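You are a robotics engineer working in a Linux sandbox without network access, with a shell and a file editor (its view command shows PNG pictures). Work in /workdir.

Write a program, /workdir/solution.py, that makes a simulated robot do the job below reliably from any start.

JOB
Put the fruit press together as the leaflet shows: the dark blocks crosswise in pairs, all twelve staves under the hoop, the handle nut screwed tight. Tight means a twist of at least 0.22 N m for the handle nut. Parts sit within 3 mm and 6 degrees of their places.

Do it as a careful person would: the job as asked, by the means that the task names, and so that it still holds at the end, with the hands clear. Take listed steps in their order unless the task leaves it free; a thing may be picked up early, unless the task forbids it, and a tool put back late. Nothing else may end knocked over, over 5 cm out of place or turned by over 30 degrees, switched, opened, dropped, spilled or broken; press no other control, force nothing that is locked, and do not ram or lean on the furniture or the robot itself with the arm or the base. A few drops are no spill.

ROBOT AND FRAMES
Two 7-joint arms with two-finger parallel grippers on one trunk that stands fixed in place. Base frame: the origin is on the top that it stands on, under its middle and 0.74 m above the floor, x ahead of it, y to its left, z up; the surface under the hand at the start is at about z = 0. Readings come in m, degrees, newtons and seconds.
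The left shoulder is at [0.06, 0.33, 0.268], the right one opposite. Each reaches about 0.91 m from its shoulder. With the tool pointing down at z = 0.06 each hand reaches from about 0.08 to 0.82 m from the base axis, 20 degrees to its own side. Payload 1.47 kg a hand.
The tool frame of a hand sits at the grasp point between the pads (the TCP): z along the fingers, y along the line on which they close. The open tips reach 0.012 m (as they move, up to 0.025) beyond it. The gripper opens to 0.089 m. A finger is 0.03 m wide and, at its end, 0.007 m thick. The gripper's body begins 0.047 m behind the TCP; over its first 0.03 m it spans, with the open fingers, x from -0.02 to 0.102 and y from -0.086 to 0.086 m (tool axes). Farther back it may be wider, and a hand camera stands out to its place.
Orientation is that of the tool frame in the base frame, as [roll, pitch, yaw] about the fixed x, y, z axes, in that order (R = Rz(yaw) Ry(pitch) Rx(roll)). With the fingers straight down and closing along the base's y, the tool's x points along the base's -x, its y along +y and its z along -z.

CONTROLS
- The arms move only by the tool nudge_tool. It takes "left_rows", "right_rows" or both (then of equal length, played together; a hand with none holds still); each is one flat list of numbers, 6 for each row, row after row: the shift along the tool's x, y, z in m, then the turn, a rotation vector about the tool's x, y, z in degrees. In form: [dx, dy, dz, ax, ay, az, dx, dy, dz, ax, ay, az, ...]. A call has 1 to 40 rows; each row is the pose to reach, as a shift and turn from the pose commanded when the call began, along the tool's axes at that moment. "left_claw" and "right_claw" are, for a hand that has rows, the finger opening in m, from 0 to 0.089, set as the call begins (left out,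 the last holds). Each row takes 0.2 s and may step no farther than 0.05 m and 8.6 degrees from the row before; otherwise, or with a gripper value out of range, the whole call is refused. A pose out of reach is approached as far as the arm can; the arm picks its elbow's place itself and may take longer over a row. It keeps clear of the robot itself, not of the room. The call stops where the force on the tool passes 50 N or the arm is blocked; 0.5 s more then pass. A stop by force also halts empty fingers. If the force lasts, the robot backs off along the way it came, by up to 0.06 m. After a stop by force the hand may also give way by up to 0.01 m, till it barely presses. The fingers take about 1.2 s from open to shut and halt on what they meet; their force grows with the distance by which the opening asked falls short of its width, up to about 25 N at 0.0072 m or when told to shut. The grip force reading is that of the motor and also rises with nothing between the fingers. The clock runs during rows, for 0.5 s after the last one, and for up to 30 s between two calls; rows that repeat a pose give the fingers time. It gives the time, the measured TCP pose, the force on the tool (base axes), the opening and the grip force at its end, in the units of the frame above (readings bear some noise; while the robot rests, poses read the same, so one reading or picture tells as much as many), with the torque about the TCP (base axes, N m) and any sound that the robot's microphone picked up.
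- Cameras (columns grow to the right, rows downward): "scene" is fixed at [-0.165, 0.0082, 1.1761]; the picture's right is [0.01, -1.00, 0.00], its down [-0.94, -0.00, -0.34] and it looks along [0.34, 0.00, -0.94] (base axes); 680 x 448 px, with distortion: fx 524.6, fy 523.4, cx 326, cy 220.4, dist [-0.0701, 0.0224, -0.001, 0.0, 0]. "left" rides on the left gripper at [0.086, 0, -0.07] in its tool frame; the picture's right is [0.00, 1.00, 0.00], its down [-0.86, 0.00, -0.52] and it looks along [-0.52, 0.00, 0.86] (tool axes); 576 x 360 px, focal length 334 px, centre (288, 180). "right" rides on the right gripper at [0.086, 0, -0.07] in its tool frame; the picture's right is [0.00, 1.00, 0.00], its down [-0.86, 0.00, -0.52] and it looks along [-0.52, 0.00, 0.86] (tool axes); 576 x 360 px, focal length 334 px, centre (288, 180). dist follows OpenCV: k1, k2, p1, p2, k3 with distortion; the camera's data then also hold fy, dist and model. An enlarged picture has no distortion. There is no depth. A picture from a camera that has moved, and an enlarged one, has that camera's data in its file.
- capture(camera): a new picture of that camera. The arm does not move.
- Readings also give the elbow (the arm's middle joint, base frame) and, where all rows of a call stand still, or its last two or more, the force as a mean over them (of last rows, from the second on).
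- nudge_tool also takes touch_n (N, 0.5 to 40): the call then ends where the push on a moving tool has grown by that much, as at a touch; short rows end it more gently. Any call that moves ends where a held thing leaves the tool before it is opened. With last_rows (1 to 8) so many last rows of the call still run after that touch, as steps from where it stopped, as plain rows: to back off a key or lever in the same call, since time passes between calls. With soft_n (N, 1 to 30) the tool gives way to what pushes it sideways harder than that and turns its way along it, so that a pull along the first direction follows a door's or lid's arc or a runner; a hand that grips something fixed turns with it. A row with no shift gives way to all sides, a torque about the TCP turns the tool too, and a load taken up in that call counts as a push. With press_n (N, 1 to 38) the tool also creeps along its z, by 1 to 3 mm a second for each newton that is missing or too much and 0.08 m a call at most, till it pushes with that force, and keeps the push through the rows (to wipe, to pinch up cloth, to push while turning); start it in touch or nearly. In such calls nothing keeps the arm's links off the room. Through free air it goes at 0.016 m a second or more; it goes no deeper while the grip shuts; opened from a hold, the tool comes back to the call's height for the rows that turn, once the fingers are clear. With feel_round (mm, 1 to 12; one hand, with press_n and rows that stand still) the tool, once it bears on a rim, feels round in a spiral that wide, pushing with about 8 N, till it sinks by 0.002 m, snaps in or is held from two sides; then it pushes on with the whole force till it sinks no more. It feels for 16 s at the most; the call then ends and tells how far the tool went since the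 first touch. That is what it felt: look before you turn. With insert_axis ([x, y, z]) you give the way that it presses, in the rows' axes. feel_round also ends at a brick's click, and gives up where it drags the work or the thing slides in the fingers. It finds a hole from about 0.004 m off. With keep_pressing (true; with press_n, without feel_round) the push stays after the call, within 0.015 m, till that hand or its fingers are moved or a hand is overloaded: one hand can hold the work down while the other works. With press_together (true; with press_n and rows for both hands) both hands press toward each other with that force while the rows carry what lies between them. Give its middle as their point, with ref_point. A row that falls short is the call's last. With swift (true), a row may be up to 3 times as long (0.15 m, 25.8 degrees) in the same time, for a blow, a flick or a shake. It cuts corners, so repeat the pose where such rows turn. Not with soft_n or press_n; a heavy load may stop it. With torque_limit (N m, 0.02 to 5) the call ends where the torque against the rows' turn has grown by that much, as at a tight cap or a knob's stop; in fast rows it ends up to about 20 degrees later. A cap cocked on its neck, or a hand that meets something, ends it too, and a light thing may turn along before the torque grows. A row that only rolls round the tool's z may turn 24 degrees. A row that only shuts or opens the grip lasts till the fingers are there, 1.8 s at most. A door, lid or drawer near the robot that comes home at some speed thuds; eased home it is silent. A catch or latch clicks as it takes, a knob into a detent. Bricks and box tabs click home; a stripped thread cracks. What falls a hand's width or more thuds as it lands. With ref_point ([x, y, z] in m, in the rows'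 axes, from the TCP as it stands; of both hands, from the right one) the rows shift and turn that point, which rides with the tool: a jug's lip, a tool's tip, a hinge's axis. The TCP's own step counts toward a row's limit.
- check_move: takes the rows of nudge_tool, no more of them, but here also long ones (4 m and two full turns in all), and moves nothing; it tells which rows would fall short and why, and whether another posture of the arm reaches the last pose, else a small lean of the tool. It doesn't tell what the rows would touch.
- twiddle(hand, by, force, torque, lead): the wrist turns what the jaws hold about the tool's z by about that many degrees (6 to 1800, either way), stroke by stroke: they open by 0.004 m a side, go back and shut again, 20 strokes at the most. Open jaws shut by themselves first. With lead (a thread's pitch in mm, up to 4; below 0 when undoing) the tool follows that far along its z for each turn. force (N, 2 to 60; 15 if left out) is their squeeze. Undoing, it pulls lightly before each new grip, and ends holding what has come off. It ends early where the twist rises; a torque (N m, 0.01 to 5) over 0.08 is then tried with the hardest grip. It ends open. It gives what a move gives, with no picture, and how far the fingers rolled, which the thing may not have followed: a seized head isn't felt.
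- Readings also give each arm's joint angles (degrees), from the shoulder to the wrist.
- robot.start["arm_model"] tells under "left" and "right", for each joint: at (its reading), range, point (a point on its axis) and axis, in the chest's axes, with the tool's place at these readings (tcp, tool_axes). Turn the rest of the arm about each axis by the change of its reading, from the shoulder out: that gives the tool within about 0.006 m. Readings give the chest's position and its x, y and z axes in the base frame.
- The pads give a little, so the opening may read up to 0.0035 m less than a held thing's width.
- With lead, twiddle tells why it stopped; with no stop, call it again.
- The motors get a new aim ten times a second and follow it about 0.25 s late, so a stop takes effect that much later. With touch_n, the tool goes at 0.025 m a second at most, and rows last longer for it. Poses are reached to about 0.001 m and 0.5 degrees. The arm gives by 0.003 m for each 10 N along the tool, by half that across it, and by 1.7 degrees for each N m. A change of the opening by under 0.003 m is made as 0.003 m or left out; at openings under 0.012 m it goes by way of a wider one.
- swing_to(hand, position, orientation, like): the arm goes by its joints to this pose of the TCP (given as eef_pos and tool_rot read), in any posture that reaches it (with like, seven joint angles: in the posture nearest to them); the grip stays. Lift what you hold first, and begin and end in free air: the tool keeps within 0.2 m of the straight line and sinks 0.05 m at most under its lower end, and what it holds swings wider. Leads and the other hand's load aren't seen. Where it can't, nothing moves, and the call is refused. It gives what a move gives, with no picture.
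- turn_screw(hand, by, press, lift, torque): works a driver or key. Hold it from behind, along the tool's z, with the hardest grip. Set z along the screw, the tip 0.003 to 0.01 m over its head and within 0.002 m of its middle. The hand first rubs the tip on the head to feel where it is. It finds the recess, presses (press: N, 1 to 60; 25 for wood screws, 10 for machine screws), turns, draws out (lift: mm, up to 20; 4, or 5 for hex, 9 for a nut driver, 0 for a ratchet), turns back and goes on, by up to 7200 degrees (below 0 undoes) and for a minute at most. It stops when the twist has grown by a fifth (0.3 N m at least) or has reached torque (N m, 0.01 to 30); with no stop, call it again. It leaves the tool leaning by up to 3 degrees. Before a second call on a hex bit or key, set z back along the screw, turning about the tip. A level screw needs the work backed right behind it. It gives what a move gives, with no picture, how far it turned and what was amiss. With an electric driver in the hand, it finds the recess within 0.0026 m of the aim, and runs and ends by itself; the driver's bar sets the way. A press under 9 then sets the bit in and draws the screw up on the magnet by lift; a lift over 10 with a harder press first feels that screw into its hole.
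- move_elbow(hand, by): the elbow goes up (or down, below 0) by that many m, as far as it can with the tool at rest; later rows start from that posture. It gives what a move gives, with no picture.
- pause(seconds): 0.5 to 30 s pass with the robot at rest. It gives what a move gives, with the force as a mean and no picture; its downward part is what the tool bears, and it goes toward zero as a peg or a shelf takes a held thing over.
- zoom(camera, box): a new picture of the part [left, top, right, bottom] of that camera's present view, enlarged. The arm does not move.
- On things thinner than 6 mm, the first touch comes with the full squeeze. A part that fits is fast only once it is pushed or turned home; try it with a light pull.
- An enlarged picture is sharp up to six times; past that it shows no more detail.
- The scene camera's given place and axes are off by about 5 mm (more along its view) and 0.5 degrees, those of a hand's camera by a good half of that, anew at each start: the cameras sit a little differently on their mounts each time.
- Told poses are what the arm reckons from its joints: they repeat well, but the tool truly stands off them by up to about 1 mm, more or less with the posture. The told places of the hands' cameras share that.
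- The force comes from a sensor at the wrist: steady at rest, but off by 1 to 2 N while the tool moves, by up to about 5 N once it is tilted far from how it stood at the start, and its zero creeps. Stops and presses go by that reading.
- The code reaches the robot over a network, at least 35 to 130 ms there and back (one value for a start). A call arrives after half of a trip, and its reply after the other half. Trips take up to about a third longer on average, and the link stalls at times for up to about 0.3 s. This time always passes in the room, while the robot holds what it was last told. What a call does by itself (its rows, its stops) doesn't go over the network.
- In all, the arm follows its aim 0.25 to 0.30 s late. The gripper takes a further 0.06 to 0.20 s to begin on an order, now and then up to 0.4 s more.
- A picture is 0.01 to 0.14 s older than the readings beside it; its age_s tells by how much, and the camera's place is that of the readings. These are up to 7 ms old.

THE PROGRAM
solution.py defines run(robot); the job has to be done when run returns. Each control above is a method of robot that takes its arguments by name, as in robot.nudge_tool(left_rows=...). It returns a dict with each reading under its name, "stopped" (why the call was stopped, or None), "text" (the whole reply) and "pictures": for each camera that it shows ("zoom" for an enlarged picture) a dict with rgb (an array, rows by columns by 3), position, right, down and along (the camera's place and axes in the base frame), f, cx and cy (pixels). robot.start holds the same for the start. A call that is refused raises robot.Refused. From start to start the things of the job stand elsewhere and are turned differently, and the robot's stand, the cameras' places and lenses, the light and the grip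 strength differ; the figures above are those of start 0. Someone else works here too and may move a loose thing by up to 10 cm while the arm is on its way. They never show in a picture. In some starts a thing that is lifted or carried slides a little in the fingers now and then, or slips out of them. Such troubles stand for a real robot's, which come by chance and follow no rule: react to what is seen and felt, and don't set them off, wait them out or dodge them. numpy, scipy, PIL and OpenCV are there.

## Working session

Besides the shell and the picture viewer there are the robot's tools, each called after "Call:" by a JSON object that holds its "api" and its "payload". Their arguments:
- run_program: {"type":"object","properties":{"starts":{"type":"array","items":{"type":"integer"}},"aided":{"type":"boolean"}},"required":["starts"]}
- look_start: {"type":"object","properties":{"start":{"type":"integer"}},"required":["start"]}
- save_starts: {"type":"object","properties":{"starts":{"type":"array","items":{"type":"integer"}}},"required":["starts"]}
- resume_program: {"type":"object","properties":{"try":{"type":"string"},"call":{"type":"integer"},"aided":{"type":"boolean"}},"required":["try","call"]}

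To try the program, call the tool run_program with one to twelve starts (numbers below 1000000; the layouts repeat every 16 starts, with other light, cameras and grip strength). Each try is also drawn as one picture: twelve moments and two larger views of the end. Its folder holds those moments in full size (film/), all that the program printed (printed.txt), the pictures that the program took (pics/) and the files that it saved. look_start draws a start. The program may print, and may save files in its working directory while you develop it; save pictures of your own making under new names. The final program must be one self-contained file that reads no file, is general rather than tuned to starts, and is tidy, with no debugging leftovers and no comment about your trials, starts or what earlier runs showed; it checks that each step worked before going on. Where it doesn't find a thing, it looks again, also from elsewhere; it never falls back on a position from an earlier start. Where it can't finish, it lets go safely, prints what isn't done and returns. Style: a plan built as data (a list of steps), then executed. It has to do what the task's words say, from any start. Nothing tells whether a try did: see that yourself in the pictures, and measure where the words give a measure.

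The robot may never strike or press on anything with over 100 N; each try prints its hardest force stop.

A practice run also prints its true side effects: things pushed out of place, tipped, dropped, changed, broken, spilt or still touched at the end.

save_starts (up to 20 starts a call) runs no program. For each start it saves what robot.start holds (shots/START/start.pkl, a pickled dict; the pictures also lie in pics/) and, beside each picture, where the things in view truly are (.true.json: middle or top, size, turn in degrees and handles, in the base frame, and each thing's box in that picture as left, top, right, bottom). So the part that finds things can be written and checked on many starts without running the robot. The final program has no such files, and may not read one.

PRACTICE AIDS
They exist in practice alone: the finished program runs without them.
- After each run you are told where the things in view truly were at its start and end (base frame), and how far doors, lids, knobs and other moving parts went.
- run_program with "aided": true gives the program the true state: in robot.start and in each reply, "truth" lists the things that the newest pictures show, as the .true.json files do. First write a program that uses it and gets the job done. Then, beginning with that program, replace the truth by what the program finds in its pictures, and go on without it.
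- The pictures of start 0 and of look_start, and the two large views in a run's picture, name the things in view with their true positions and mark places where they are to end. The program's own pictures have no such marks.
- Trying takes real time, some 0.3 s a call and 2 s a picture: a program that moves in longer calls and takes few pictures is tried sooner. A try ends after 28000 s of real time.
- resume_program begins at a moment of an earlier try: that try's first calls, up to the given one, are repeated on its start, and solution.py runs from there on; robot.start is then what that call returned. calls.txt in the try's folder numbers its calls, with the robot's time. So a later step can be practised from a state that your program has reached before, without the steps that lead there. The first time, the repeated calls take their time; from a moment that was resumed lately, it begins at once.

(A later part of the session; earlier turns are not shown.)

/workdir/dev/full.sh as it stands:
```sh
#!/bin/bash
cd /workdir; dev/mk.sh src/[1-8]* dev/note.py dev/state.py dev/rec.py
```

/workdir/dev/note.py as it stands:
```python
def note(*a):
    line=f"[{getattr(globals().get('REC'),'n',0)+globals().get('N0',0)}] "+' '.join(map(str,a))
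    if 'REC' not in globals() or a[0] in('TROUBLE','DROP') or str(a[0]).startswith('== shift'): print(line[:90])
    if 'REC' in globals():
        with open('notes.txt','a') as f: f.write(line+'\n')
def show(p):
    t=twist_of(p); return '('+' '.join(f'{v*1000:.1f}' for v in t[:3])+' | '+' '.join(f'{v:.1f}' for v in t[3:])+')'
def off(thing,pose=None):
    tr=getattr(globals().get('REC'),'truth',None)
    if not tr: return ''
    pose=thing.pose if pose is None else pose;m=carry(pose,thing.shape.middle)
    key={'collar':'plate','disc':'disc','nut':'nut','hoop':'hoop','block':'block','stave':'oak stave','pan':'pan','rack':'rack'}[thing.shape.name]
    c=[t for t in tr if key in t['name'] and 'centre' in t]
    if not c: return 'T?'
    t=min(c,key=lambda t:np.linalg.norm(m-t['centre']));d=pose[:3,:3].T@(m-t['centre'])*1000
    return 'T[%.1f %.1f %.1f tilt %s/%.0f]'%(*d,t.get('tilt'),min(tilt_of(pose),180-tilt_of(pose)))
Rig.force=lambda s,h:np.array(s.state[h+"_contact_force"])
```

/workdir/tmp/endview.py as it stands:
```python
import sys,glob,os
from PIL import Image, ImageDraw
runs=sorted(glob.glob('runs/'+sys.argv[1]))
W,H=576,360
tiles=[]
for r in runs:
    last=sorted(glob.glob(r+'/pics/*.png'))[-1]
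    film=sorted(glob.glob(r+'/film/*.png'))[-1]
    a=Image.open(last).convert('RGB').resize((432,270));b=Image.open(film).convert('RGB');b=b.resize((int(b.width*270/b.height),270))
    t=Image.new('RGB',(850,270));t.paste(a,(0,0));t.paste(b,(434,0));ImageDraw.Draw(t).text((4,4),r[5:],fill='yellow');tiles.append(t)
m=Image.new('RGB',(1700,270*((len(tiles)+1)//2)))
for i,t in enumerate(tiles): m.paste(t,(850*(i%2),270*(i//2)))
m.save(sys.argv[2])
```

Call:
{"api": "run_program", "payload": {"starts": [1008,1009,1010,1011,1012,1013,1014,1015], "aided": false}}

```text
start 1008: the program ran to its end; ended at 1290 s after 732 calls; force stops 0; side effects: none; picture: runs/035_start1008/film.png
truly, at the start (base frame, m): press pan middle [0.368, -0.07, 0.068], turned -90.0 degrees; oak stave middle [0.433, 0.184, 0.056], turned -6.0 degrees; oak stave middle [0.428, 0.134, 0.056], turned -6.0 degrees; oak stave middle [0.422, 0.084, 0.056], turned -6.0 degrees; oak stave middle [0.489, 0.178, 0.056], turned -6.0 degrees; oak stave middle [0.483, 0.128, 0.056], turned -6.0 degrees; oak stave middle [0.478, 0.078, 0.056], turned -6.0 degrees; oak stave middle [0.426, -0.24, 0.056], turned 2.0 degrees; oak stave middle [0.427, -0.29, 0.056], turned 2.0 degrees; oak stave middle [0.429, -0.34, 0.056], turned 2.0 degrees; oak stave middle [0.482, -0.238, 0.056], turned 2.0 degrees; oak stave middle [0.483, -0.288, 0.056], turned 2.0 degrees; oak stave middle [0.485, -0.338, 0.056], turned 2.0 degrees; dark press block middle [0.476, 0.385, 0.013], turned -148.0 degrees; dark press block middle [0.35, 0.141, 0.013], turned -97.0 degrees; dark press block middle [0.449, 0.286, 0.013], turned 111.0 degrees
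truly, at the end (base frame, m): press pan middle [0.368, -0.07, 0.068], turned -90.0 degrees; oak stave middle [0.36, -0.137, 0.08], turned -90.0 degrees; oak stave middle [0.326, -0.128, 0.08], turned -120.0 degrees; oak stave middle [0.36, -0.003, 0.08], turned 90.0 degrees; oak stave middle [0.417, -0.036, 0.08], turned 30.0 degrees; oak stave middle [0.293, -0.07, 0.08], turned 0.0 degrees; oak stave middle [0.427, -0.07, 0.08], turned 0.0 degrees; oak stave middle [0.302, -0.104, 0.08], turned 30.0 degrees; oak stave middle [0.302, -0.036, 0.08], turned -30.0 degrees; oak stave middle [0.393, -0.012, 0.08], turned 60.0 degrees; oak stave middle [0.393, -0.128, 0.08], turned 120.0 degrees; oak stave middle [0.418, -0.103, 0.08], turned -30.0 degrees; oak stave middle [0.327, -0.012, 0.08], turned -60.0 degrees; dark press block middle [0.36, -0.1, 0.085], turned 0.0 degrees; dark press block middle [0.39, -0.07, 0.059], turned 90.0 degrees; dark press block middle [0.36, -0.041, 0.085], turned -180.0 degrees
Setback: the stave slipped out of the fingers.
The handle nut is down and bore a twist of 0.48 N m.
The press is put together.

start 1009: the program ran to its end; ended at 1346 s after 737 calls; force stops 0; side effects: none; picture: runs/035_start1009/film.png
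truly, at the start (base frame, m): press pan middle [0.368, -0.07, 0.068], turned -90.0 degrees; oak stave middle [0.465, 0.225, 0.056], turned 2.0 degrees; oak stave middle [0.467, 0.175, 0.056], turned 2.0 degrees; oak stave middle [0.469, 0.125, 0.056], turned 2.0 degrees; oak stave middle [0.521, 0.227, 0.056], turned 2.0 degrees; oak stave middle [0.523, 0.177, 0.056], turned 2.0 degrees; oak stave middle [0.525, 0.127, 0.056], turned 2.0 degrees; oak stave middle [0.46, -0.231, 0.056], turned -13.0 degrees; oak stave middle [0.449, -0.28, 0.056], turned -13.0 degrees; oak stave middle [0.438, -0.329, 0.056], turned -13.0 degrees; oak stave middle [0.515, -0.243, 0.056], turned -13.0 degrees; oak stave middle [0.504, -0.292, 0.056], turned -13.0 degrees; oak stave middle [0.493, -0.341, 0.056], turned -13.0 degrees; dark press block middle [0.362, 0.129, 0.013], turned 96.0 degrees; dark press block middle [0.311, 0.22, 0.013], turned -3.0 degrees; dark press block middle [0.395, 0.403, 0.013], turned -131.0 degrees
truly, at the end (base frame, m): press pan middle [0.368, -0.07, 0.068], turned -90.0 degrees; oak stave middle [0.303, -0.104, 0.08], turned -150.0 degrees; oak stave middle [0.361, -0.003, 0.08], turned -90.0 degrees; oak stave middle [0.427, -0.07, 0.08], turned 0.0 degrees; oak stave middle [0.327, -0.128, 0.08], turned -120.0 degrees; oak stave middle [0.36, -0.137, 0.08], turned -89.0 degrees; oak stave middle [0.293, -0.07, 0.08], turned 0.0 degrees; oak stave middle [0.418, -0.036, 0.08], turned 30.0 degrees; oak stave middle [0.302, -0.037, 0.08], turned -30.0 degrees; oak stave middle [0.394, -0.012, 0.08], turned 60.0 degrees; oak stave middle [0.394, -0.128, 0.08], turned -60.0 degrees; oak stave middle [0.418, -0.104, 0.08], turned -30.0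 degrees; oak stave middle [0.326, -0.012, 0.08], turned -59.0 degrees; dark press block middle [0.359, -0.1, 0.085], turned -1.0 degrees; dark press block middle [0.36, -0.042, 0.085], turned -1.0 degrees; dark press block middle [0.389, -0.07, 0.059], turned 89.0 degrees
Setback: the nut is not where it was.
Setback: the right hand met something: stopped in row 11 (right hand): the force on the tool changed by as much as was asked; the commanded pose now lies on the row's line, as far along as the tool got.
The handle nut is down and bore a twist of 0.44 N m.
The press is put together.

start 1010: the program ran to its end; ended at 1262 s after 723 calls; force stops 0; side effects: none; picture: runs/035_start1010/film.png
truly, at the start (base frame, m): press pan middle [0.368, 0.08, 0.068], turned -90.0 degrees; oak stave middle [0.44, 0.367, 0.056], turned 9.0 degrees; oak stave middle [0.448, 0.317, 0.056], turned 9.0 degrees; oak stave middle [0.456, 0.268, 0.056], turned 9.0 degrees; oak stave middle [0.496, 0.375, 0.056], turned 9.0 degrees; oak stave middle [0.504, 0.326, 0.056], turned 9.0 degrees; oak stave middle [0.511, 0.277, 0.056], turned 9.0 degrees; oak stave middle [0.457, -0.071, 0.056], turned 2.0 degrees; oak stave middle [0.459, -0.121, 0.056], turned 2.0 degrees; oak stave middle [0.46, -0.171, 0.056], turned 2.0 degrees; oak stave middle [0.513, -0.07, 0.056], turned 2.0 degrees; oak stave middle [0.515, -0.12, 0.056], turned 2.0 degrees; oak stave middle [0.516, -0.17, 0.056], turned 2.0 degrees; dark press block middle [0.166, 0.464, 0.013], turned -145.0 degrees; dark press block middle [0.496, 0.498, 0.013], turned 16.0 degrees; dark press block middle [0.384, 0.452, 0.013], turned 91.0 degrees
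truly, at the end (base frame, m): press pan middle [0.368, 0.08, 0.068], turned -90.0 degrees; oak stave middle [0.418, 0.047, 0.08], turned -31.0 degrees; oak stave middle [0.394, 0.022, 0.08], turned -61.0 degrees; oak stave middle [0.293, 0.08, 0.08], turned -1.0 degrees; oak stave middle [0.427, 0.08, 0.08], turned -1.0 degrees; oak stave middle [0.36, 0.013, 0.08], turned -91.0 degrees; oak stave middle [0.36, 0.147, 0.08], turned 90.0 degrees; oak stave middle [0.327, 0.138, 0.08], turned 119.0 degrees; oak stave middle [0.326, 0.022, 0.08], turned 59.0 degrees; oak stave middle [0.394, 0.138, 0.08], turned 59.0 degrees; oak stave middle [0.302, 0.047, 0.08], turned 29.0 degrees; oak stave middle [0.418, 0.114, 0.08], turned 29.0 degrees; oak stave middle [0.302, 0.113, 0.08], turned -31.0 degrees; dark press block middle [0.36, 0.05, 0.085], turned 0.0 degrees; dark press block middle [0.331, 0.08, 0.059], turned -90.0 degrees; dark press block middle [0.39, 0.078, 0.059], turned 89.0 degrees
Setback: the block is not where it was.
Setback: the stave has turned in the fingers.
The handle nut is down and bore a twist of 0.45 N m.
The press is put together.

start 1011: the program ran to its end; ended at 1335 s after 734 calls; force stops 0; side effects: none; picture: runs/035_start1011/film.png
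truly, at the start (base frame, m): press pan middle [0.25, 0.079, 0.068], turned -84.0 degrees; oak stave middle [0.449, 0.303, 0.056], turned -11.0 degrees; oak stave middle [0.439, 0.254, 0.056], turned -11.0 degrees; oak stave middle [0.43, 0.205, 0.056], turned -11.0 degrees; oak stave middle [0.504, 0.292, 0.056], turned -11.0 degrees; oak stave middle [0.494, 0.243, 0.056], turned -11.0 degrees; oak stave middle [0.485, 0.194, 0.056], turned -11.0 degrees; oak stave middle [0.434, -0.142, 0.056], turned -4.0 degrees; oak stave middle [0.43, -0.192, 0.056], turned -4.0 degrees; oak stave middle [0.426, -0.242, 0.056], turned -4.0 degrees; oak stave middle [0.489, -0.146, 0.056], turned -4.0 degrees; oak stave middle [0.486, -0.196, 0.056], turned -4.0 degrees; oak stave middle [0.482, -0.246, 0.056], turned -4.0 degrees; dark press block middle [0.465, 0.038, 0.013], turned 6.0 degrees; dark press block middle [0.332, 0.292, 0.013], turned 83.0 degrees; dark press block middle [0.228, 0.256, 0.013], turned 8.0 degrees
truly, at the end (base frame, m): press pan middle [0.25, 0.079, 0.068], turned -84.0 degrees; oak stave middle [0.203, 0.133, 0.08], turned -54.0 degrees; oak stave middle [0.28, 0.024, 0.08], turned -54.0 degrees; oak stave middle [0.186, 0.039, 0.08], turned 36.0 degrees; oak stave middle [0.181, 0.106, 0.08], turned -24.0 degrees; oak stave middle [0.302, 0.05, 0.08], turned -24.0 degrees; oak stave middle [0.308, 0.084, 0.08], turned 6.0 degrees; oak stave middle [0.213, 0.017, 0.08], turned 67.0 degrees; oak stave middle [0.248, 0.012, 0.08], turned -84.0 degrees; oak stave middle [0.268, 0.139, 0.08], turned 66.0 degrees; oak stave middle [0.174, 0.071, 0.08], turned 6.0 degrees; oak stave middle [0.234, 0.144, 0.08], turned 96.0 degrees; oak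 stave middle [0.295, 0.117, 0.08], turned 36.0 degrees; dark press block middle [0.271, 0.08, 0.059], turned -84.0 degrees; dark press block middle [0.244, 0.05, 0.085], turned -174.0 degrees; dark press block middle [0.238, 0.106, 0.085], turned -173.0 degrees
Setback: the disc is not where it was.
Setback: the stave slipped out of the fingers.
Setback: the hoop slipped out of the fingers.
The handle nut is down and bore a twist of 0.46 N m.
The press is put together.

start 1012: the program ran to its end; ended at 1288 s after 715 calls; force stops 0; side effects: none; picture: runs/035_start1012/film.png
truly, at the start (base frame, m): press pan middle [0.318, 0.18, 0.068], turned -90.0 degrees; oak stave middle [0.385, 0.43, 0.056], turned -2.0 degrees; oak stave middle [0.383, 0.38, 0.056], turned -2.0 degrees; oak stave middle [0.381, 0.33, 0.056], turned -2.0 degrees; oak stave middle [0.441, 0.428, 0.056], turned -2.0 degrees; oak stave middle [0.439, 0.378, 0.056], turned -2.0 degrees; oak stave middle [0.437, 0.328, 0.056], turned -2.0 degrees; oak stave middle [0.413, 0.002, 0.056], turned 4.0 degrees; oak stave middle [0.416, -0.048, 0.056], turned 4.0 degrees; oak stave middle [0.42, -0.098, 0.056], turned 4.0 degrees; oak stave middle [0.469, 0.006, 0.056], turned 4.0 degrees; oak stave middle [0.472, -0.044, 0.056], turned 4.0 degrees; oak stave middle [0.476, -0.094, 0.056], turned 4.0 degrees; dark press block middle [0.133, 0.201, 0.013], turned -38.0 degrees; dark press block middle [0.257, 0.539, 0.013], turned -58.0 degrees; dark press block middle [0.042, 0.457, 0.013], turned 145.0 degrees
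truly, at the end (base frame, m): press pan middle [0.318, 0.18, 0.068], turned -90.0 degrees; oak stave middle [0.243, 0.181, 0.08], turned 0.0 degrees; oak stave middle [0.31, 0.113, 0.08], turned -90.0 degrees; oak stave middle [0.343, 0.122, 0.08], turned -60.0 degrees; oak stave middle [0.368, 0.213, 0.08], turned 30.0 degrees; oak stave middle [0.377, 0.18, 0.08], turned 0.0 degrees; oak stave middle [0.368, 0.146, 0.08], turned -30.0 degrees; oak stave middle [0.344, 0.238, 0.08], turned 60.0 degrees; oak stave middle [0.252, 0.213, 0.08], turned -30.0 degrees; oak stave middle [0.276, 0.122, 0.08], turned 60.0 degrees; oak stave middle [0.252, 0.147, 0.08], turned 30.0 degrees; oak stave middle [0.311, 0.247, 0.08], turned 90.0 degrees; dark press block middle [0.31, 0.151, 0.085], turned 0.0 degrees; dark press block middle [0.281, 0.179, 0.059], turned 89.0 degrees; dark press block middle [0.31, 0.209, 0.085], turned -180.0 degrees; oak pressing disc middle [0.31, 0.181, 0.045], turned -157.0 degrees
The handle nut is down and bore a twist of 0.45 N m.
The press is put together.

start 1013: the program ran to its end; ended at 1349 s after 739 calls; force stops 0; side effects: none; picture: runs/035_start1013/film.png
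truly, at the start (base frame, m): press pan middle [0.368, -0.02, 0.068], turned -90.0 degrees; oak stave middle [0.475, 0.231, 0.056], turned 1.0 degrees; oak stave middle [0.476, 0.181, 0.056], turned 1.0 degrees; oak stave middle [0.476, 0.131, 0.056], turned 1.0 degrees; oak stave middle [0.531, 0.231, 0.056], turned 1.0 degrees; oak stave middle [0.532, 0.181, 0.056], turned 1.0 degrees; oak stave middle [0.532, 0.131, 0.056], turned 1.0 degrees; oak stave middle [0.444, -0.205, 0.056], turned 6.0 degrees; oak stave middle [0.449, -0.254, 0.056], turned 6.0 degrees; oak stave middle [0.454, -0.304, 0.056], turned 6.0 degrees; oak stave middle [0.499, -0.199, 0.056], turned 6.0 degrees; oak stave middle [0.505, -0.249, 0.056], turned 6.0 degrees; oak stave middle [0.51, -0.298, 0.056], turned 6.0 degrees; dark press block middle [0.347, 0.439, 0.013], turned 61.0 degrees; dark press block middle [0.313, 0.307, 0.013], turned -176.0 degrees; dark press block middle [0.434, 0.315, 0.013], turned 121.0 degrees
truly, at the end (base frame, m): press pan middle [0.369, -0.02, 0.068], turned -90.0 degrees; oak stave middle [0.327, 0.038, 0.08], turned -60.0 degrees; oak stave middle [0.427, -0.02, 0.08], turned 0.0 degrees; oak stave middle [0.294, -0.02, 0.08], turned 0.0 degrees; oak stave middle [0.302, 0.013, 0.08], turned -30.0 degrees; oak stave middle [0.36, 0.047, 0.08], turned -90.0 degrees; oak stave middle [0.36, -0.087, 0.08], turned -90.0 degrees; oak stave middle [0.418, -0.054, 0.08], turned -30.0 degrees; oak stave middle [0.327, -0.078, 0.08], turned 60.0 degrees; oak stave middle [0.394, 0.038, 0.08], turned 60.0 degrees; oak stave middle [0.394, -0.078, 0.08], turned -60.0 degrees; oak stave middle [0.302, -0.053, 0.08], turned 30.0 degrees; oak stave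 middle [0.418, 0.013, 0.08], turned 30.0 degrees; dark press block middle [0.331, -0.02, 0.059], turned -90.0 degrees; dark press block middle [0.36, -0.049, 0.085], turned -179.0 degrees; dark press block middle [0.389, -0.021, 0.059], turned 90.0 degrees
Setback: the hoop slipped out of the fingers.
Setback: the hoop slipped out of the fingers.
The handle nut is down and bore a twist of 0.43 N m.
The press is put together.

start 1014: the program ran to its end; ended at 1248 s after 694 calls; force stops 0; side effects: none; picture: runs/035_start1014/film.png
truly, at the start (base frame, m): press pan middle [0.213, -0.062, 0.068], turned -70.0 degrees; oak stave middle [0.435, 0.021, 0.056], turned 20.0 degrees; oak stave middle [0.453, -0.026, 0.056], turned 20.0 degrees; oak stave middle [0.47, -0.073, 0.056], turned 20.0 degrees; oak stave middle [0.488, 0.04, 0.056], turned 20.0 degrees; oak stave middle [0.505, -0.007, 0.056], turned 20.0 degrees; oak stave middle [0.522, -0.053, 0.056], turned 20.0 degrees; oak stave middle [0.383, -0.344, 0.056], turned 22.0 degrees; oak stave middle [0.401, -0.391, 0.056], turned 22.0 degrees; oak stave middle [0.42, -0.437, 0.056], turned 22.0 degrees; oak stave middle [0.435, -0.323, 0.056], turned 22.0 degrees; oak stave middle [0.453, -0.37, 0.056], turned 22.0 degrees; oak stave middle [0.472, -0.416, 0.056], turned 22.0 degrees; dark press block middle [0.336, 0.159, 0.013], turned -11.0 degrees; dark press block middle [0.441, 0.147, 0.013], turned -177.0 degrees; dark press block middle [0.165, 0.128, 0.013], turned -110.0 degrees
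truly, at the end (base frame, m): press pan middle [0.213, -0.062, 0.068], turned -70.0 degrees; oak stave middle [0.248, -0.013, 0.08], turned 50.0 degrees; oak stave middle [0.217, 0.001, 0.08], turned 80.0 degrees; oak stave middle [0.183, -0.002, 0.08], turned 110.0 degrees; oak stave middle [0.154, -0.022, 0.08], turned -40.0 degrees; oak stave middle [0.257, -0.107, 0.08], turned -40.0 degrees; oak stave middle [0.271, -0.076, 0.08], turned -10.0 degrees; oak stave middle [0.142, -0.088, 0.08], turned -160.0 degrees; oak stave middle [0.163, -0.116, 0.08], turned 50.0 degrees; oak stave middle [0.194, -0.131, 0.08], turned 80.0 degrees; oak stave middle [0.268, -0.042, 0.08], turned 20.0 degrees; oak stave middle [0.228, -0.128, 0.08], turned 110.0 degrees; oak stave middle [0.139, -0.054, 0.08], turned 170.0 degrees; dark press block middle [0.232, -0.055, 0.059], turned -70.0 degrees; dark press block middle [0.216, -0.093, 0.085], turned 20.0 degrees; dark press block middle [0.195, -0.037, 0.085], turned -160.0 degrees
Setback: the left hand met something: stopped in row 10 (left hand): the force on the tool changed by as much as was asked; the commanded pose now lies on the row's line, as far along as the tool got.
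The handle nut is down and bore a twist of 0.41 N m.
The press is put together.

start 1015: the program ran to its end; ended at 1246 s after 697 calls; force stops 0; side effects: none; picture: runs/035_start1015/film.png
truly, at the start (base frame, m): press pan middle [0.29, 0.138, 0.068], turned 179.0 degrees; oak stave middle [0.442, 0.302, 0.056], turned 0.0 degrees; oak stave middle [0.442, 0.252, 0.056], turned 0.0 degrees; oak stave middle [0.442, 0.202, 0.056], turned 0.0 degrees; oak stave middle [0.498, 0.302, 0.056], turned 0.0 degrees; oak stave middle [0.498, 0.252, 0.056], turned 0.0 degrees; oak stave middle [0.498, 0.202, 0.056], turned 0.0 degrees; oak stave middle [0.467, -0.031, 0.056], turned -9.0 degrees; oak stave middle [0.459, -0.081, 0.056], turned -9.0 degrees; oak stave middle [0.452, -0.13, 0.056], turned -9.0 degrees; oak stave middle [0.522, -0.04, 0.056], turned -9.0 degrees; oak stave middle [0.515, -0.089, 0.056], turned -9.0 degrees; oak stave middle [0.507, -0.139, 0.056], turned -9.0 degrees; dark press block middle [0.17, 0.339, 0.013], turned -76.0 degrees; dark press block middle [0.373, 0.386, 0.013], turned 27.0 degrees; dark press block middle [0.196, 0.477, 0.013], turned 113.0 degrees
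truly, at the end (base frame, m): press pan middle [0.29, 0.138, 0.068], turned 179.0 degrees; oak stave middle [0.324, 0.204, 0.08], turned 59.0 degrees; oak stave middle [0.348, 0.178, 0.08], turned 29.0 degrees; oak stave middle [0.347, 0.112, 0.08], turned -31.0 degrees; oak stave middle [0.29, 0.079, 0.08], turned -91.0 degrees; oak stave middle [0.357, 0.146, 0.08], turned -1.0 degrees; oak stave middle [0.322, 0.088, 0.08], turned -60.0 degrees; oak stave middle [0.255, 0.089, 0.08], turned 59.0 degrees; oak stave middle [0.231, 0.114, 0.08], turned 29.0 degrees; oak stave middle [0.223, 0.147, 0.08], turned -1.0 degrees; oak stave middle [0.29, 0.213, 0.08], turned 89.0 degrees; oak stave middle [0.258, 0.204, 0.08], turned -61.0 degrees; oak stave middle [0.233, 0.18, 0.08], turned 149.0 degrees; dark press block middle [0.261, 0.146, 0.085], turned -91.0 degrees; dark press block middle [0.29, 0.116, 0.059], turned -1.0 degrees; dark press block middle [0.318, 0.146, 0.085], turned 89.0 degrees
The handle nut is down and bore a twist of 0.45 N m.
The press is put together.
```

```bash
cd /workdir; python3 tmp/endview.py '035*' tmp/end035.png; for r in runs/035_start1009 runs/035_start1013 runs/035_start1014 runs/035_start1011; do echo $r; ls $r/pics | grep png | sed 's/.png//;s/_left/l/;s/_right/r/;s/_zoom/Z/' | tr '\n' ' '; echo; done; grep -h -c 'hoop slipped' runs/0[23]*/notes.txt | sort | uniq -c; grep -h 'slipped' runs/02[89]*/notes.txt runs/03*/notes.txt | awk '{print $4}' | sort | uniq -c
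```

```text
runs/035_start1009
000l 000r 000_scene 001l 002r 005l 009r 011r 015r 019l 021l 028r 030r 034r 037r 041r 047l 050l 054l 057l 061l 066Z 070l 080l 091l 098Z 101Z 111l 122l 128Z 131Z 138l 150l 153Z 156Z 165l 177l 183Z 186l 195l 204l 211Z 214Z 225l 234l 238l 241l 247l 259l 262l 265l 272l 284l 287l 291l 296l 307l 310l 313l 320l 332l 336Z 340l 348l 357l 362l 366Z 369l 377l 387l 390l 393l 400l 410l 416r 420r 427r 438r 441Z 445r 450r 459r 463r 466r 470r 477r 488r 492r 495r 504r 513r 517Z 520r 528r 537r 541r 547r 550r 558r 566r 572Z 575r 578r 581Z 584Z 586Z 591r 593Z 595Z 599Z 602r 609r 623Z 626r 635r 646Z 649r 658r 660r 662Z 665Z 668r 676r 677r 684r 692r 699r 707r 716r 723r 730r 739r 746r 754r 762r 771r 779r 791r 
runs/035_start1013
000l 000r 000_scene 001l 002r 005l 008r 010r 016r 020l 022l 029r 031r 034r 036r 043r 052l 055l 059l 062l 066l 071Z 075l 084l 095l 099Z 103l 112l 125l 131Z 134l 143l 155l 159Z 162l 169l 181l 186Z 189l 195l 207l 212Z 215Z 223l 235l 238l 241l 249l 261l 264l 267l 273l 284l 288l 291l 298l 310l 313l 316l 322l 331l 334Z 338l 345l 355l 359Z 362l 367l 379l 382Z 385l 390l 402l 405Z 408l 413l 423l 427l 433r 436r 445r 456r 460r 463r 469r 478r 481r 484r 487r 495r 504r 507r 510r 517r 529r 534r 537r 543r 546Z 548Z 551r 554r 560r 563Z 565Z 573Z 576l 583l 594l 600Z 603r 608r 620Z 623r 631r 641Z 644r 654r 656r 658Z 660Z 663r 673r 674r 684r 692r 699r 708r 715r 722r 731r 739r 747r 756r 763r 771r 778r 794r 
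runs/035_start1014
000l 000r 000_scene 001l 002r 005l 009r 011r 015r 019l 021l 028r 030r 034r 037r 041r 048l 051l 055l 060l 064l 069Z 073l 081l 092l 099Z 104l 107Z 110Z 114Z 117l 123l 135l 139Z 142Z 151l 162l 168Z 171l 180l 192l 196Z 199l 205l 214l 216l 219l 222l 228Z 232Z 243r 254r 259Z 262r 268r 279r 282r 285r 291r 302r 306r 309r 314r 324r 327Z 330r 335r 345r 348r 351r 357r 366r 369r 373r 378r 389r 394Z 397r 405r 415r 419Z 422r 428r 440r 444r 447r 453r 465r 468r 471r 479r 491r 495r 498r 504r 514r 518r 521r 527r 538r 547Z 550l 556l 563l 568l 575Z 578r 584r 596Z 600r 608r 610r 612Z 615Z 621r 633r 634r 641r 649r 657r 664r 672r 681r 689r 697r 706r 714r 721r 730r 737r 747r 
runs/035_start1011
000l 000r 000_scene 001l 002r 005l 008r 010r 012r 016l 018l 025r 027r 031r 034r 036r 043l 045l 049l 052l 056l 062Z 066l 070l 072Z 076Z 079Z 083l 093l 105l 110Z 115Z 118l 124l 134l 140Z 143l 152l 164l 173Z 177r 183r 195r 197Z 201r 207r 219r 226Z 229Z 235r 245r 249Z 252r 257r 269r 272r 276r 283r 285r 287Z 291Z 295Z 298r 306r 318r 322r 325r 331r 341r 345r 348r 356r 366r 370Z 373r 379r 389r 393Z 396r 403r 414r 417Z 420r 427r 438r 441r 445r 452r 463r 470l 473l 478l 489l 491Z 494l 498l 503l 512l 514l 516l 521l 525l 530l 533l 539l 550l 554l 557l 564l 575l 579Z 582l 589l 592Z 594Z 597Z 600l 607l 618l 627Z 630r 636r 648Z 651r 661r 672r 673r 682r 690r 698r 705r 713r 721r 728r 737r 744r 752r 761r 769r 776r 787r 
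     59 0
      6 1
      2 block
      1 collar
      1 nut
      6 stave
```

View /workdir/tmp/end035.png

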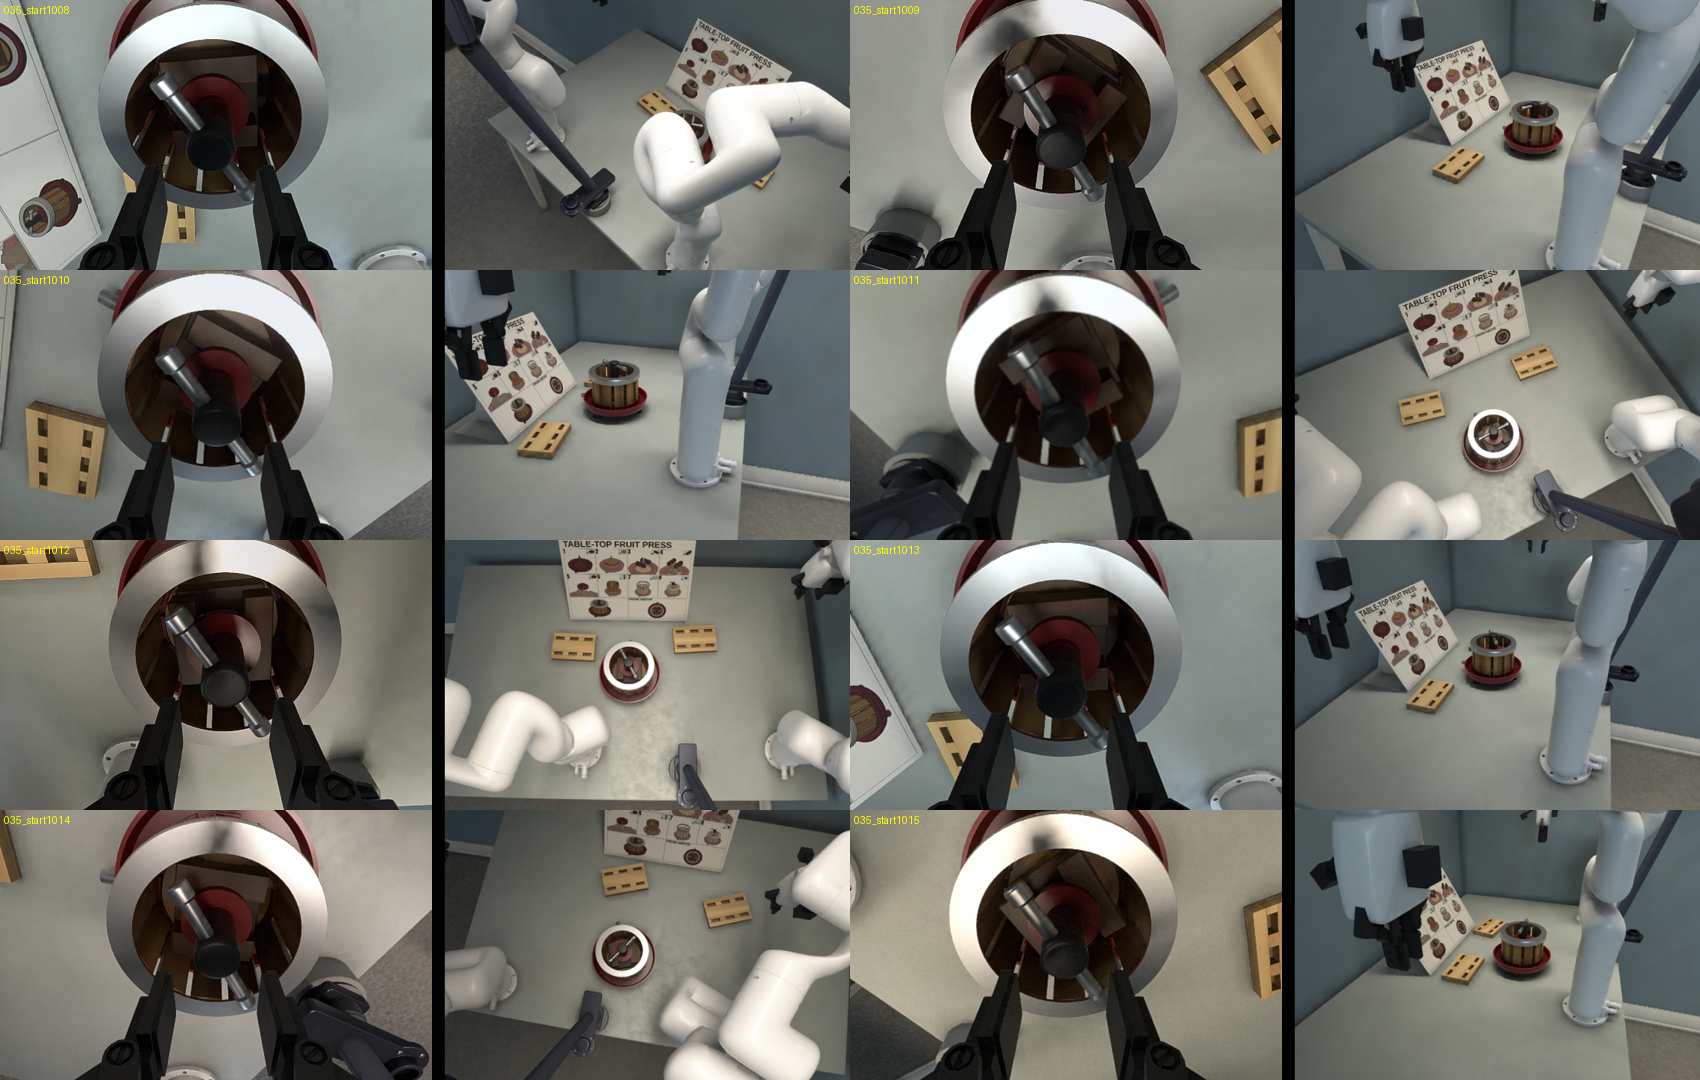

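```bash
cd /workdir; cat > tmp/seq2.py <<'E'
import sys,glob,os
from PIL import Image, ImageDraw
sel=[]
for spec in sys.argv[1:]:
    r,a,b=spec.split(':');run='runs/'+r
    pics=sorted(glob.glob(run+'/pics/*.png'),key=lambda p:(int(os.path.basename(p).split('_')[0]),p))
    sel+=[p for p in pics if int(a)<=int(os.path.basename(p).split('_')[0])<=int(b)]
cols=5;W,H=384,240
m=Image.new('RGB',(W*cols,H*((len(sel)+cols-1)//cols)))
for i,p in enumerate(sel):
    t=Image.open(p).convert('RGB').resize((W,H));ImageDraw.Draw(t).text((4,4),p.split('/')[1][9:]+' '+os.path.basename(p),fill='yellow');m.paste(t,(W*(i%cols),H*(i//cols)))
m.save('tmp/seq.png');print(len(sel))
E
python3 tmp/seq2.py 035_start1013:534:594 035_start1014:92:117 035_start1009:572:602; grep -n 'hoop slipped' runs/0[23]*/notes.txt
```

```text
32
runs/024_start51/notes.txt:238:[675] TROUBLE the hoop slipped out of the fingers
runs/025_start53/notes.txt:230:[679] TROUBLE the hoop slipped out of the fingers
runs/025_start55/notes.txt:237:[688] TROUBLE the hoop slipped out of the fingers
runs/026_start52/notes.txt:232:[681] TROUBLE the hoop slipped out of the fingers
runs/026_start57/notes.txt:222:[632] TROUBLE the hoop slipped out of the fingers
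runs/026_start58/notes.txt:289:[848] TROUBLE the hoop slipped out of the fingers
```

View /workdir/tmp/seq.png

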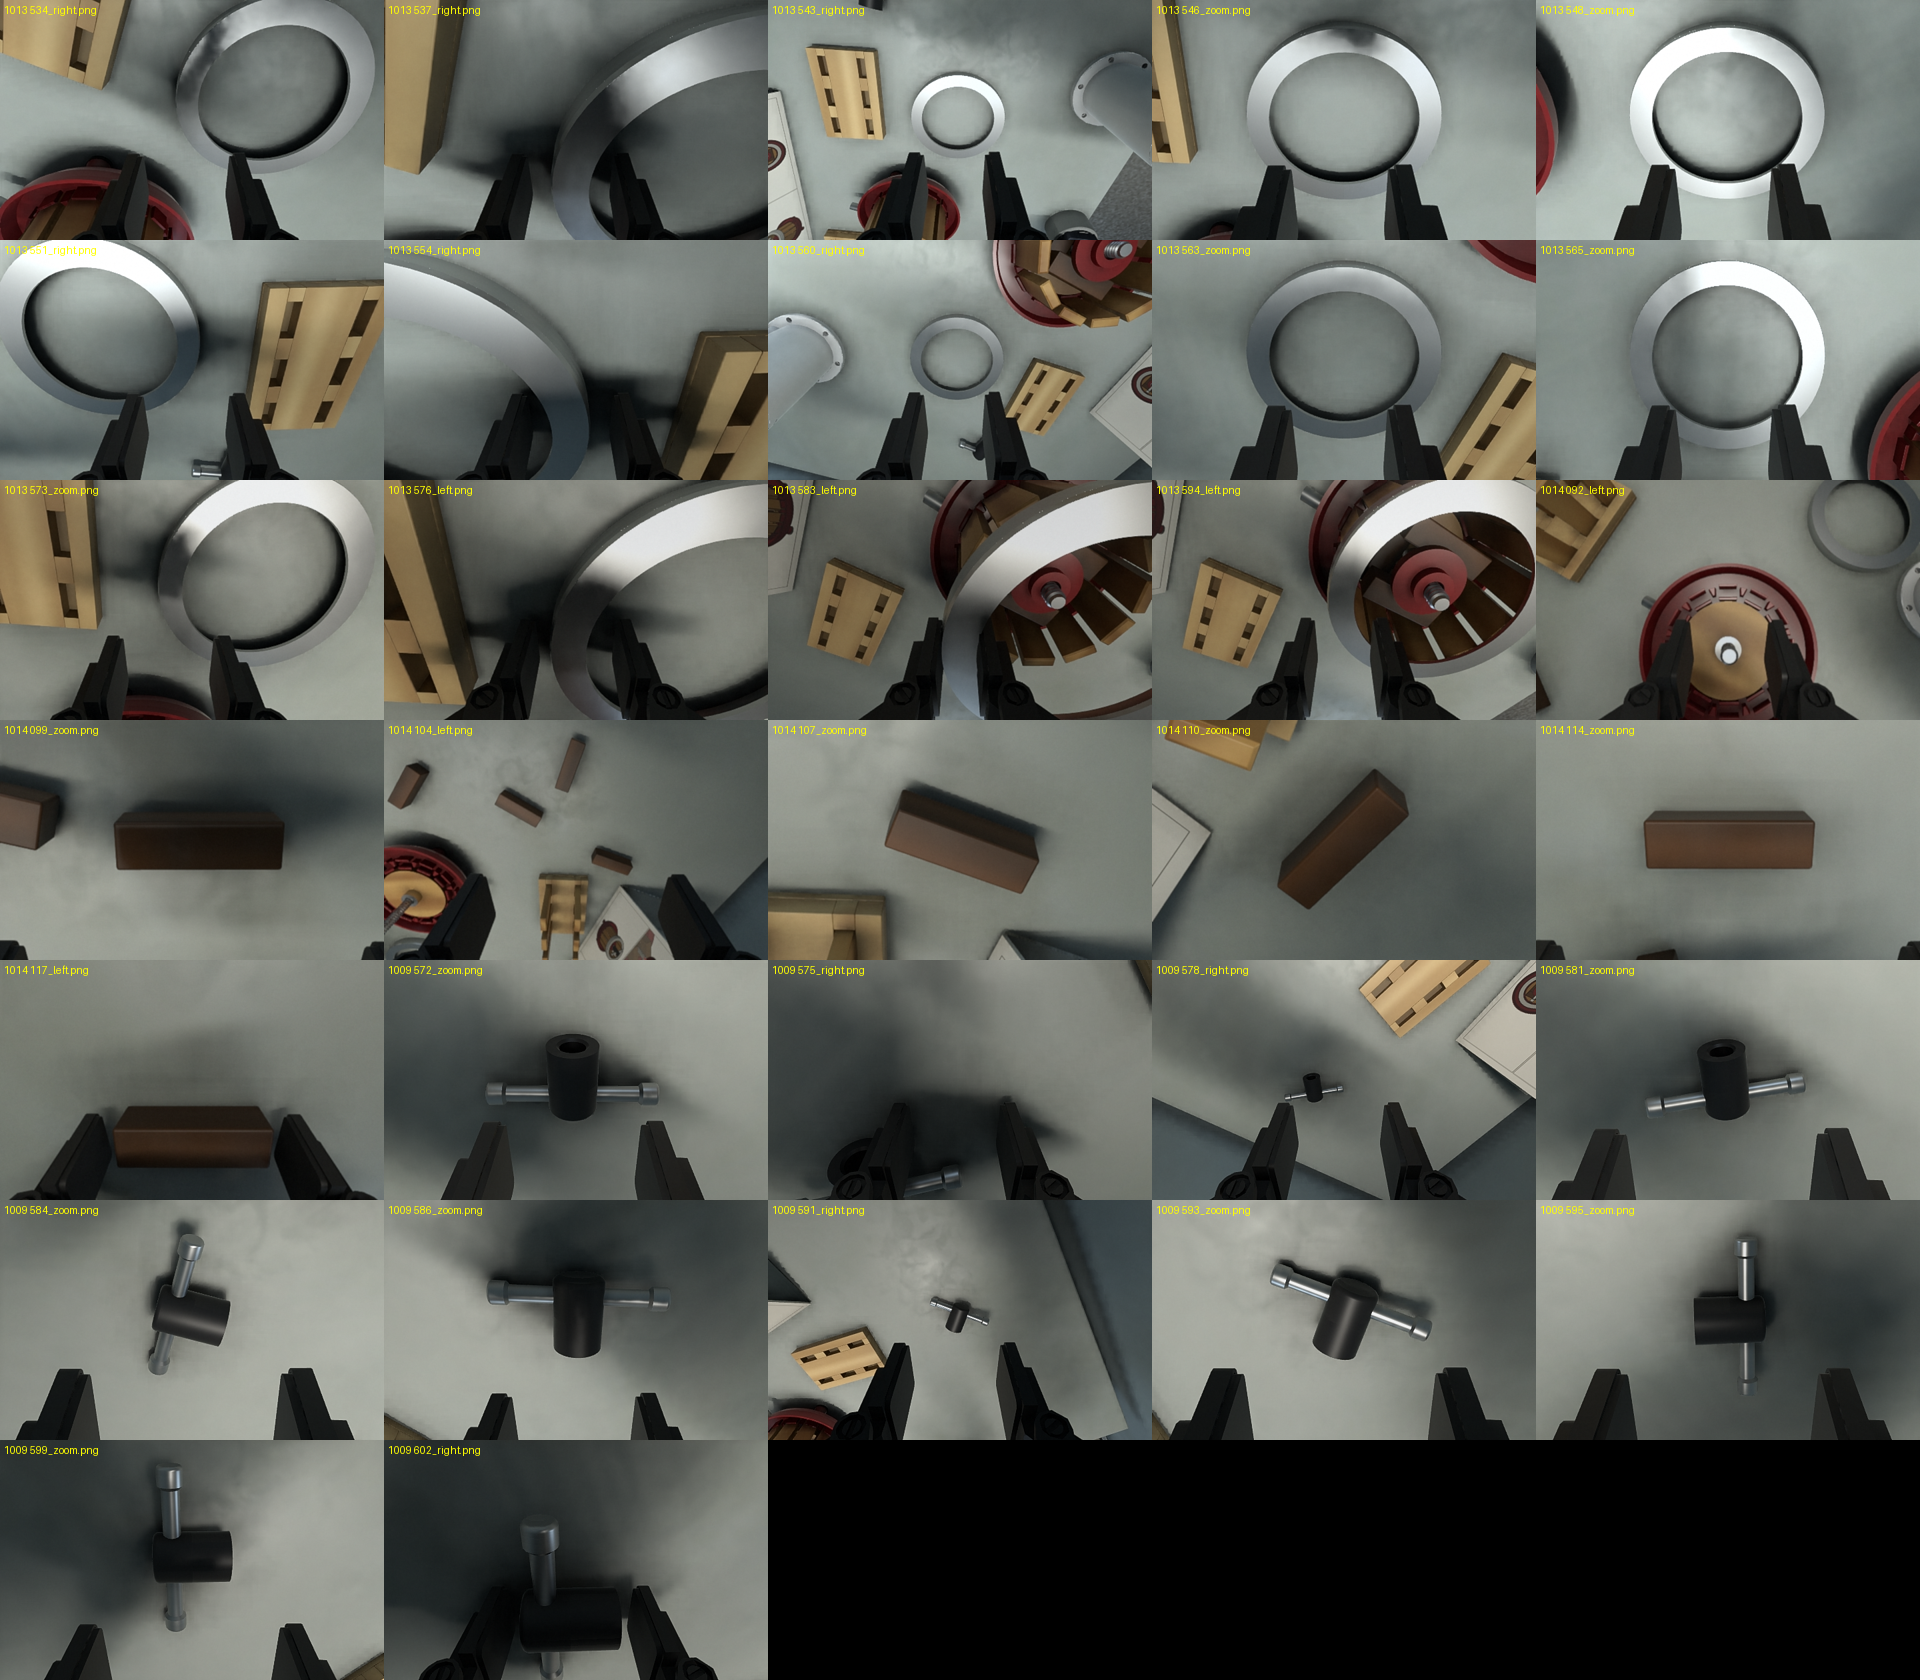

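```bash
cd /workdir; cp solution.py tmp/final_run35.py; dev/full.sh; tail -40 solution.py | head -60; cat dev/c.py
```

```text
def load_state(robot,d):
    robot.start=dict(robot.start,**d['st']);robot.start['pictures']={h:dict(rgb=np.zeros((360,576,3)),f=334.,cx=288.,cy=180.) for h in HANDS}
    w=_Worker(robot);rig=w.rig;room=w.room;rig._st=d['st'];rig.things[:]=[]
    for n,p,s in d['things']:
        rig.things.append(Thing(_SH[n],p))
        if s is not None: room.seated[rig.things[-1]]=s
    room.pan=[t for t in rig.things if t.shape is PAN][0];rig.camera_error=d['err'];rig.table_colour=d['tc'];rig.side_wall=d['side'];rig.far_wall=d['far'];room.at_work=d['at']
    room.parking={h:Route(*r) for h,r in d['park'].items()}
    for t in room.seated:
        if t.shape is NUT: w.choice=Choice(0,room.at_work,t,GRIPS[NUT][0],t.pose,t.pose)
    return w
_Worker=Worker


# ---- development only: record every call
import pickle as _pk, time as _time, traceback as _tb
class _Rec:
    def __init__(s, r):
        s._r = r; s.start = r.start; s.Refused = r.Refused; s.n = 0; s.truth = None; s.f = open('calls.pkl', 'wb'); s._dump('start', {}, r.start)
    def _dump(s, name, k, rep):
        if isinstance(rep, dict):
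            rep = dict(rep)
            if rep.get('pictures'):
                rep['pictures'] = {c: {a: (cv2.imencode('.png', b)[1].tobytes() if a == 'rgb' else b) for a, b in p.items()} for c, p in rep['pictures'].items()}
        _pk.dump((name, k, rep), s.f); s.f.flush()
    def __getattr__(s, name):
        def call(**k):
            try: rep = getattr(s._r, name)(**k)
            except s._r.Refused as e:
                s._dump(name, k, str(e)); raise
            s.n += 1; s._dump(name, k, rep); s.truth = rep.get('truth'); return rep
        return call
_run = run
def run(robot):
    global REC
    np.set_printoptions(precision=4, suppress=True, linewidth=200)
    REC = _Rec(robot); t = _time.time(); c = _time.process_time()
    try: _run(REC)
    except Exception: print(_tb.format_exc()[-1500:])
    print('calls', REC.n, 'real', round(_time.time() - t), 'cpu', round(_time.process_time() - c))
"""usage: c.py run a b : calls and notes"""
import sys;sys.path.insert(0,'/workdir/dev')
from lib import *
import io,contextlib,re
run=sys.argv[1];run=run if run.startswith('runs') else glob.glob(f'runs/*{run}')[-1];a,b=int(sys.argv[2]),int(sys.argv[3])
f=io.StringIO()
with contextlib.redirect_stdout(f): calls(run,a,b)
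L=[(int(l.split()[0]),0,l) for l in f.getvalue().splitlines()]
L+=[(int(l[1:l.index(']')]),1,'     '+l[l.index(']')+1:].strip()) for l in open(run+'/notes.txt') if l[0]=='[' and a<=int(l[1:l.index(']')])<=b]
last=None;cnt=0
for n,k,l in sorted(L,key=lambda x:x[:2]):
    l=l.replace('stopped in row','STOP row').replace('the force on the tool changed by as much as was asked','touch').split('; the commanded')[0]
    l=l.replace(', ',' ').replace("'",'')[:190]
    if l==last: cnt+=1;continue
    if cnt: print('   x',cnt+1)
    cnt=0;last=l;print(l)
```

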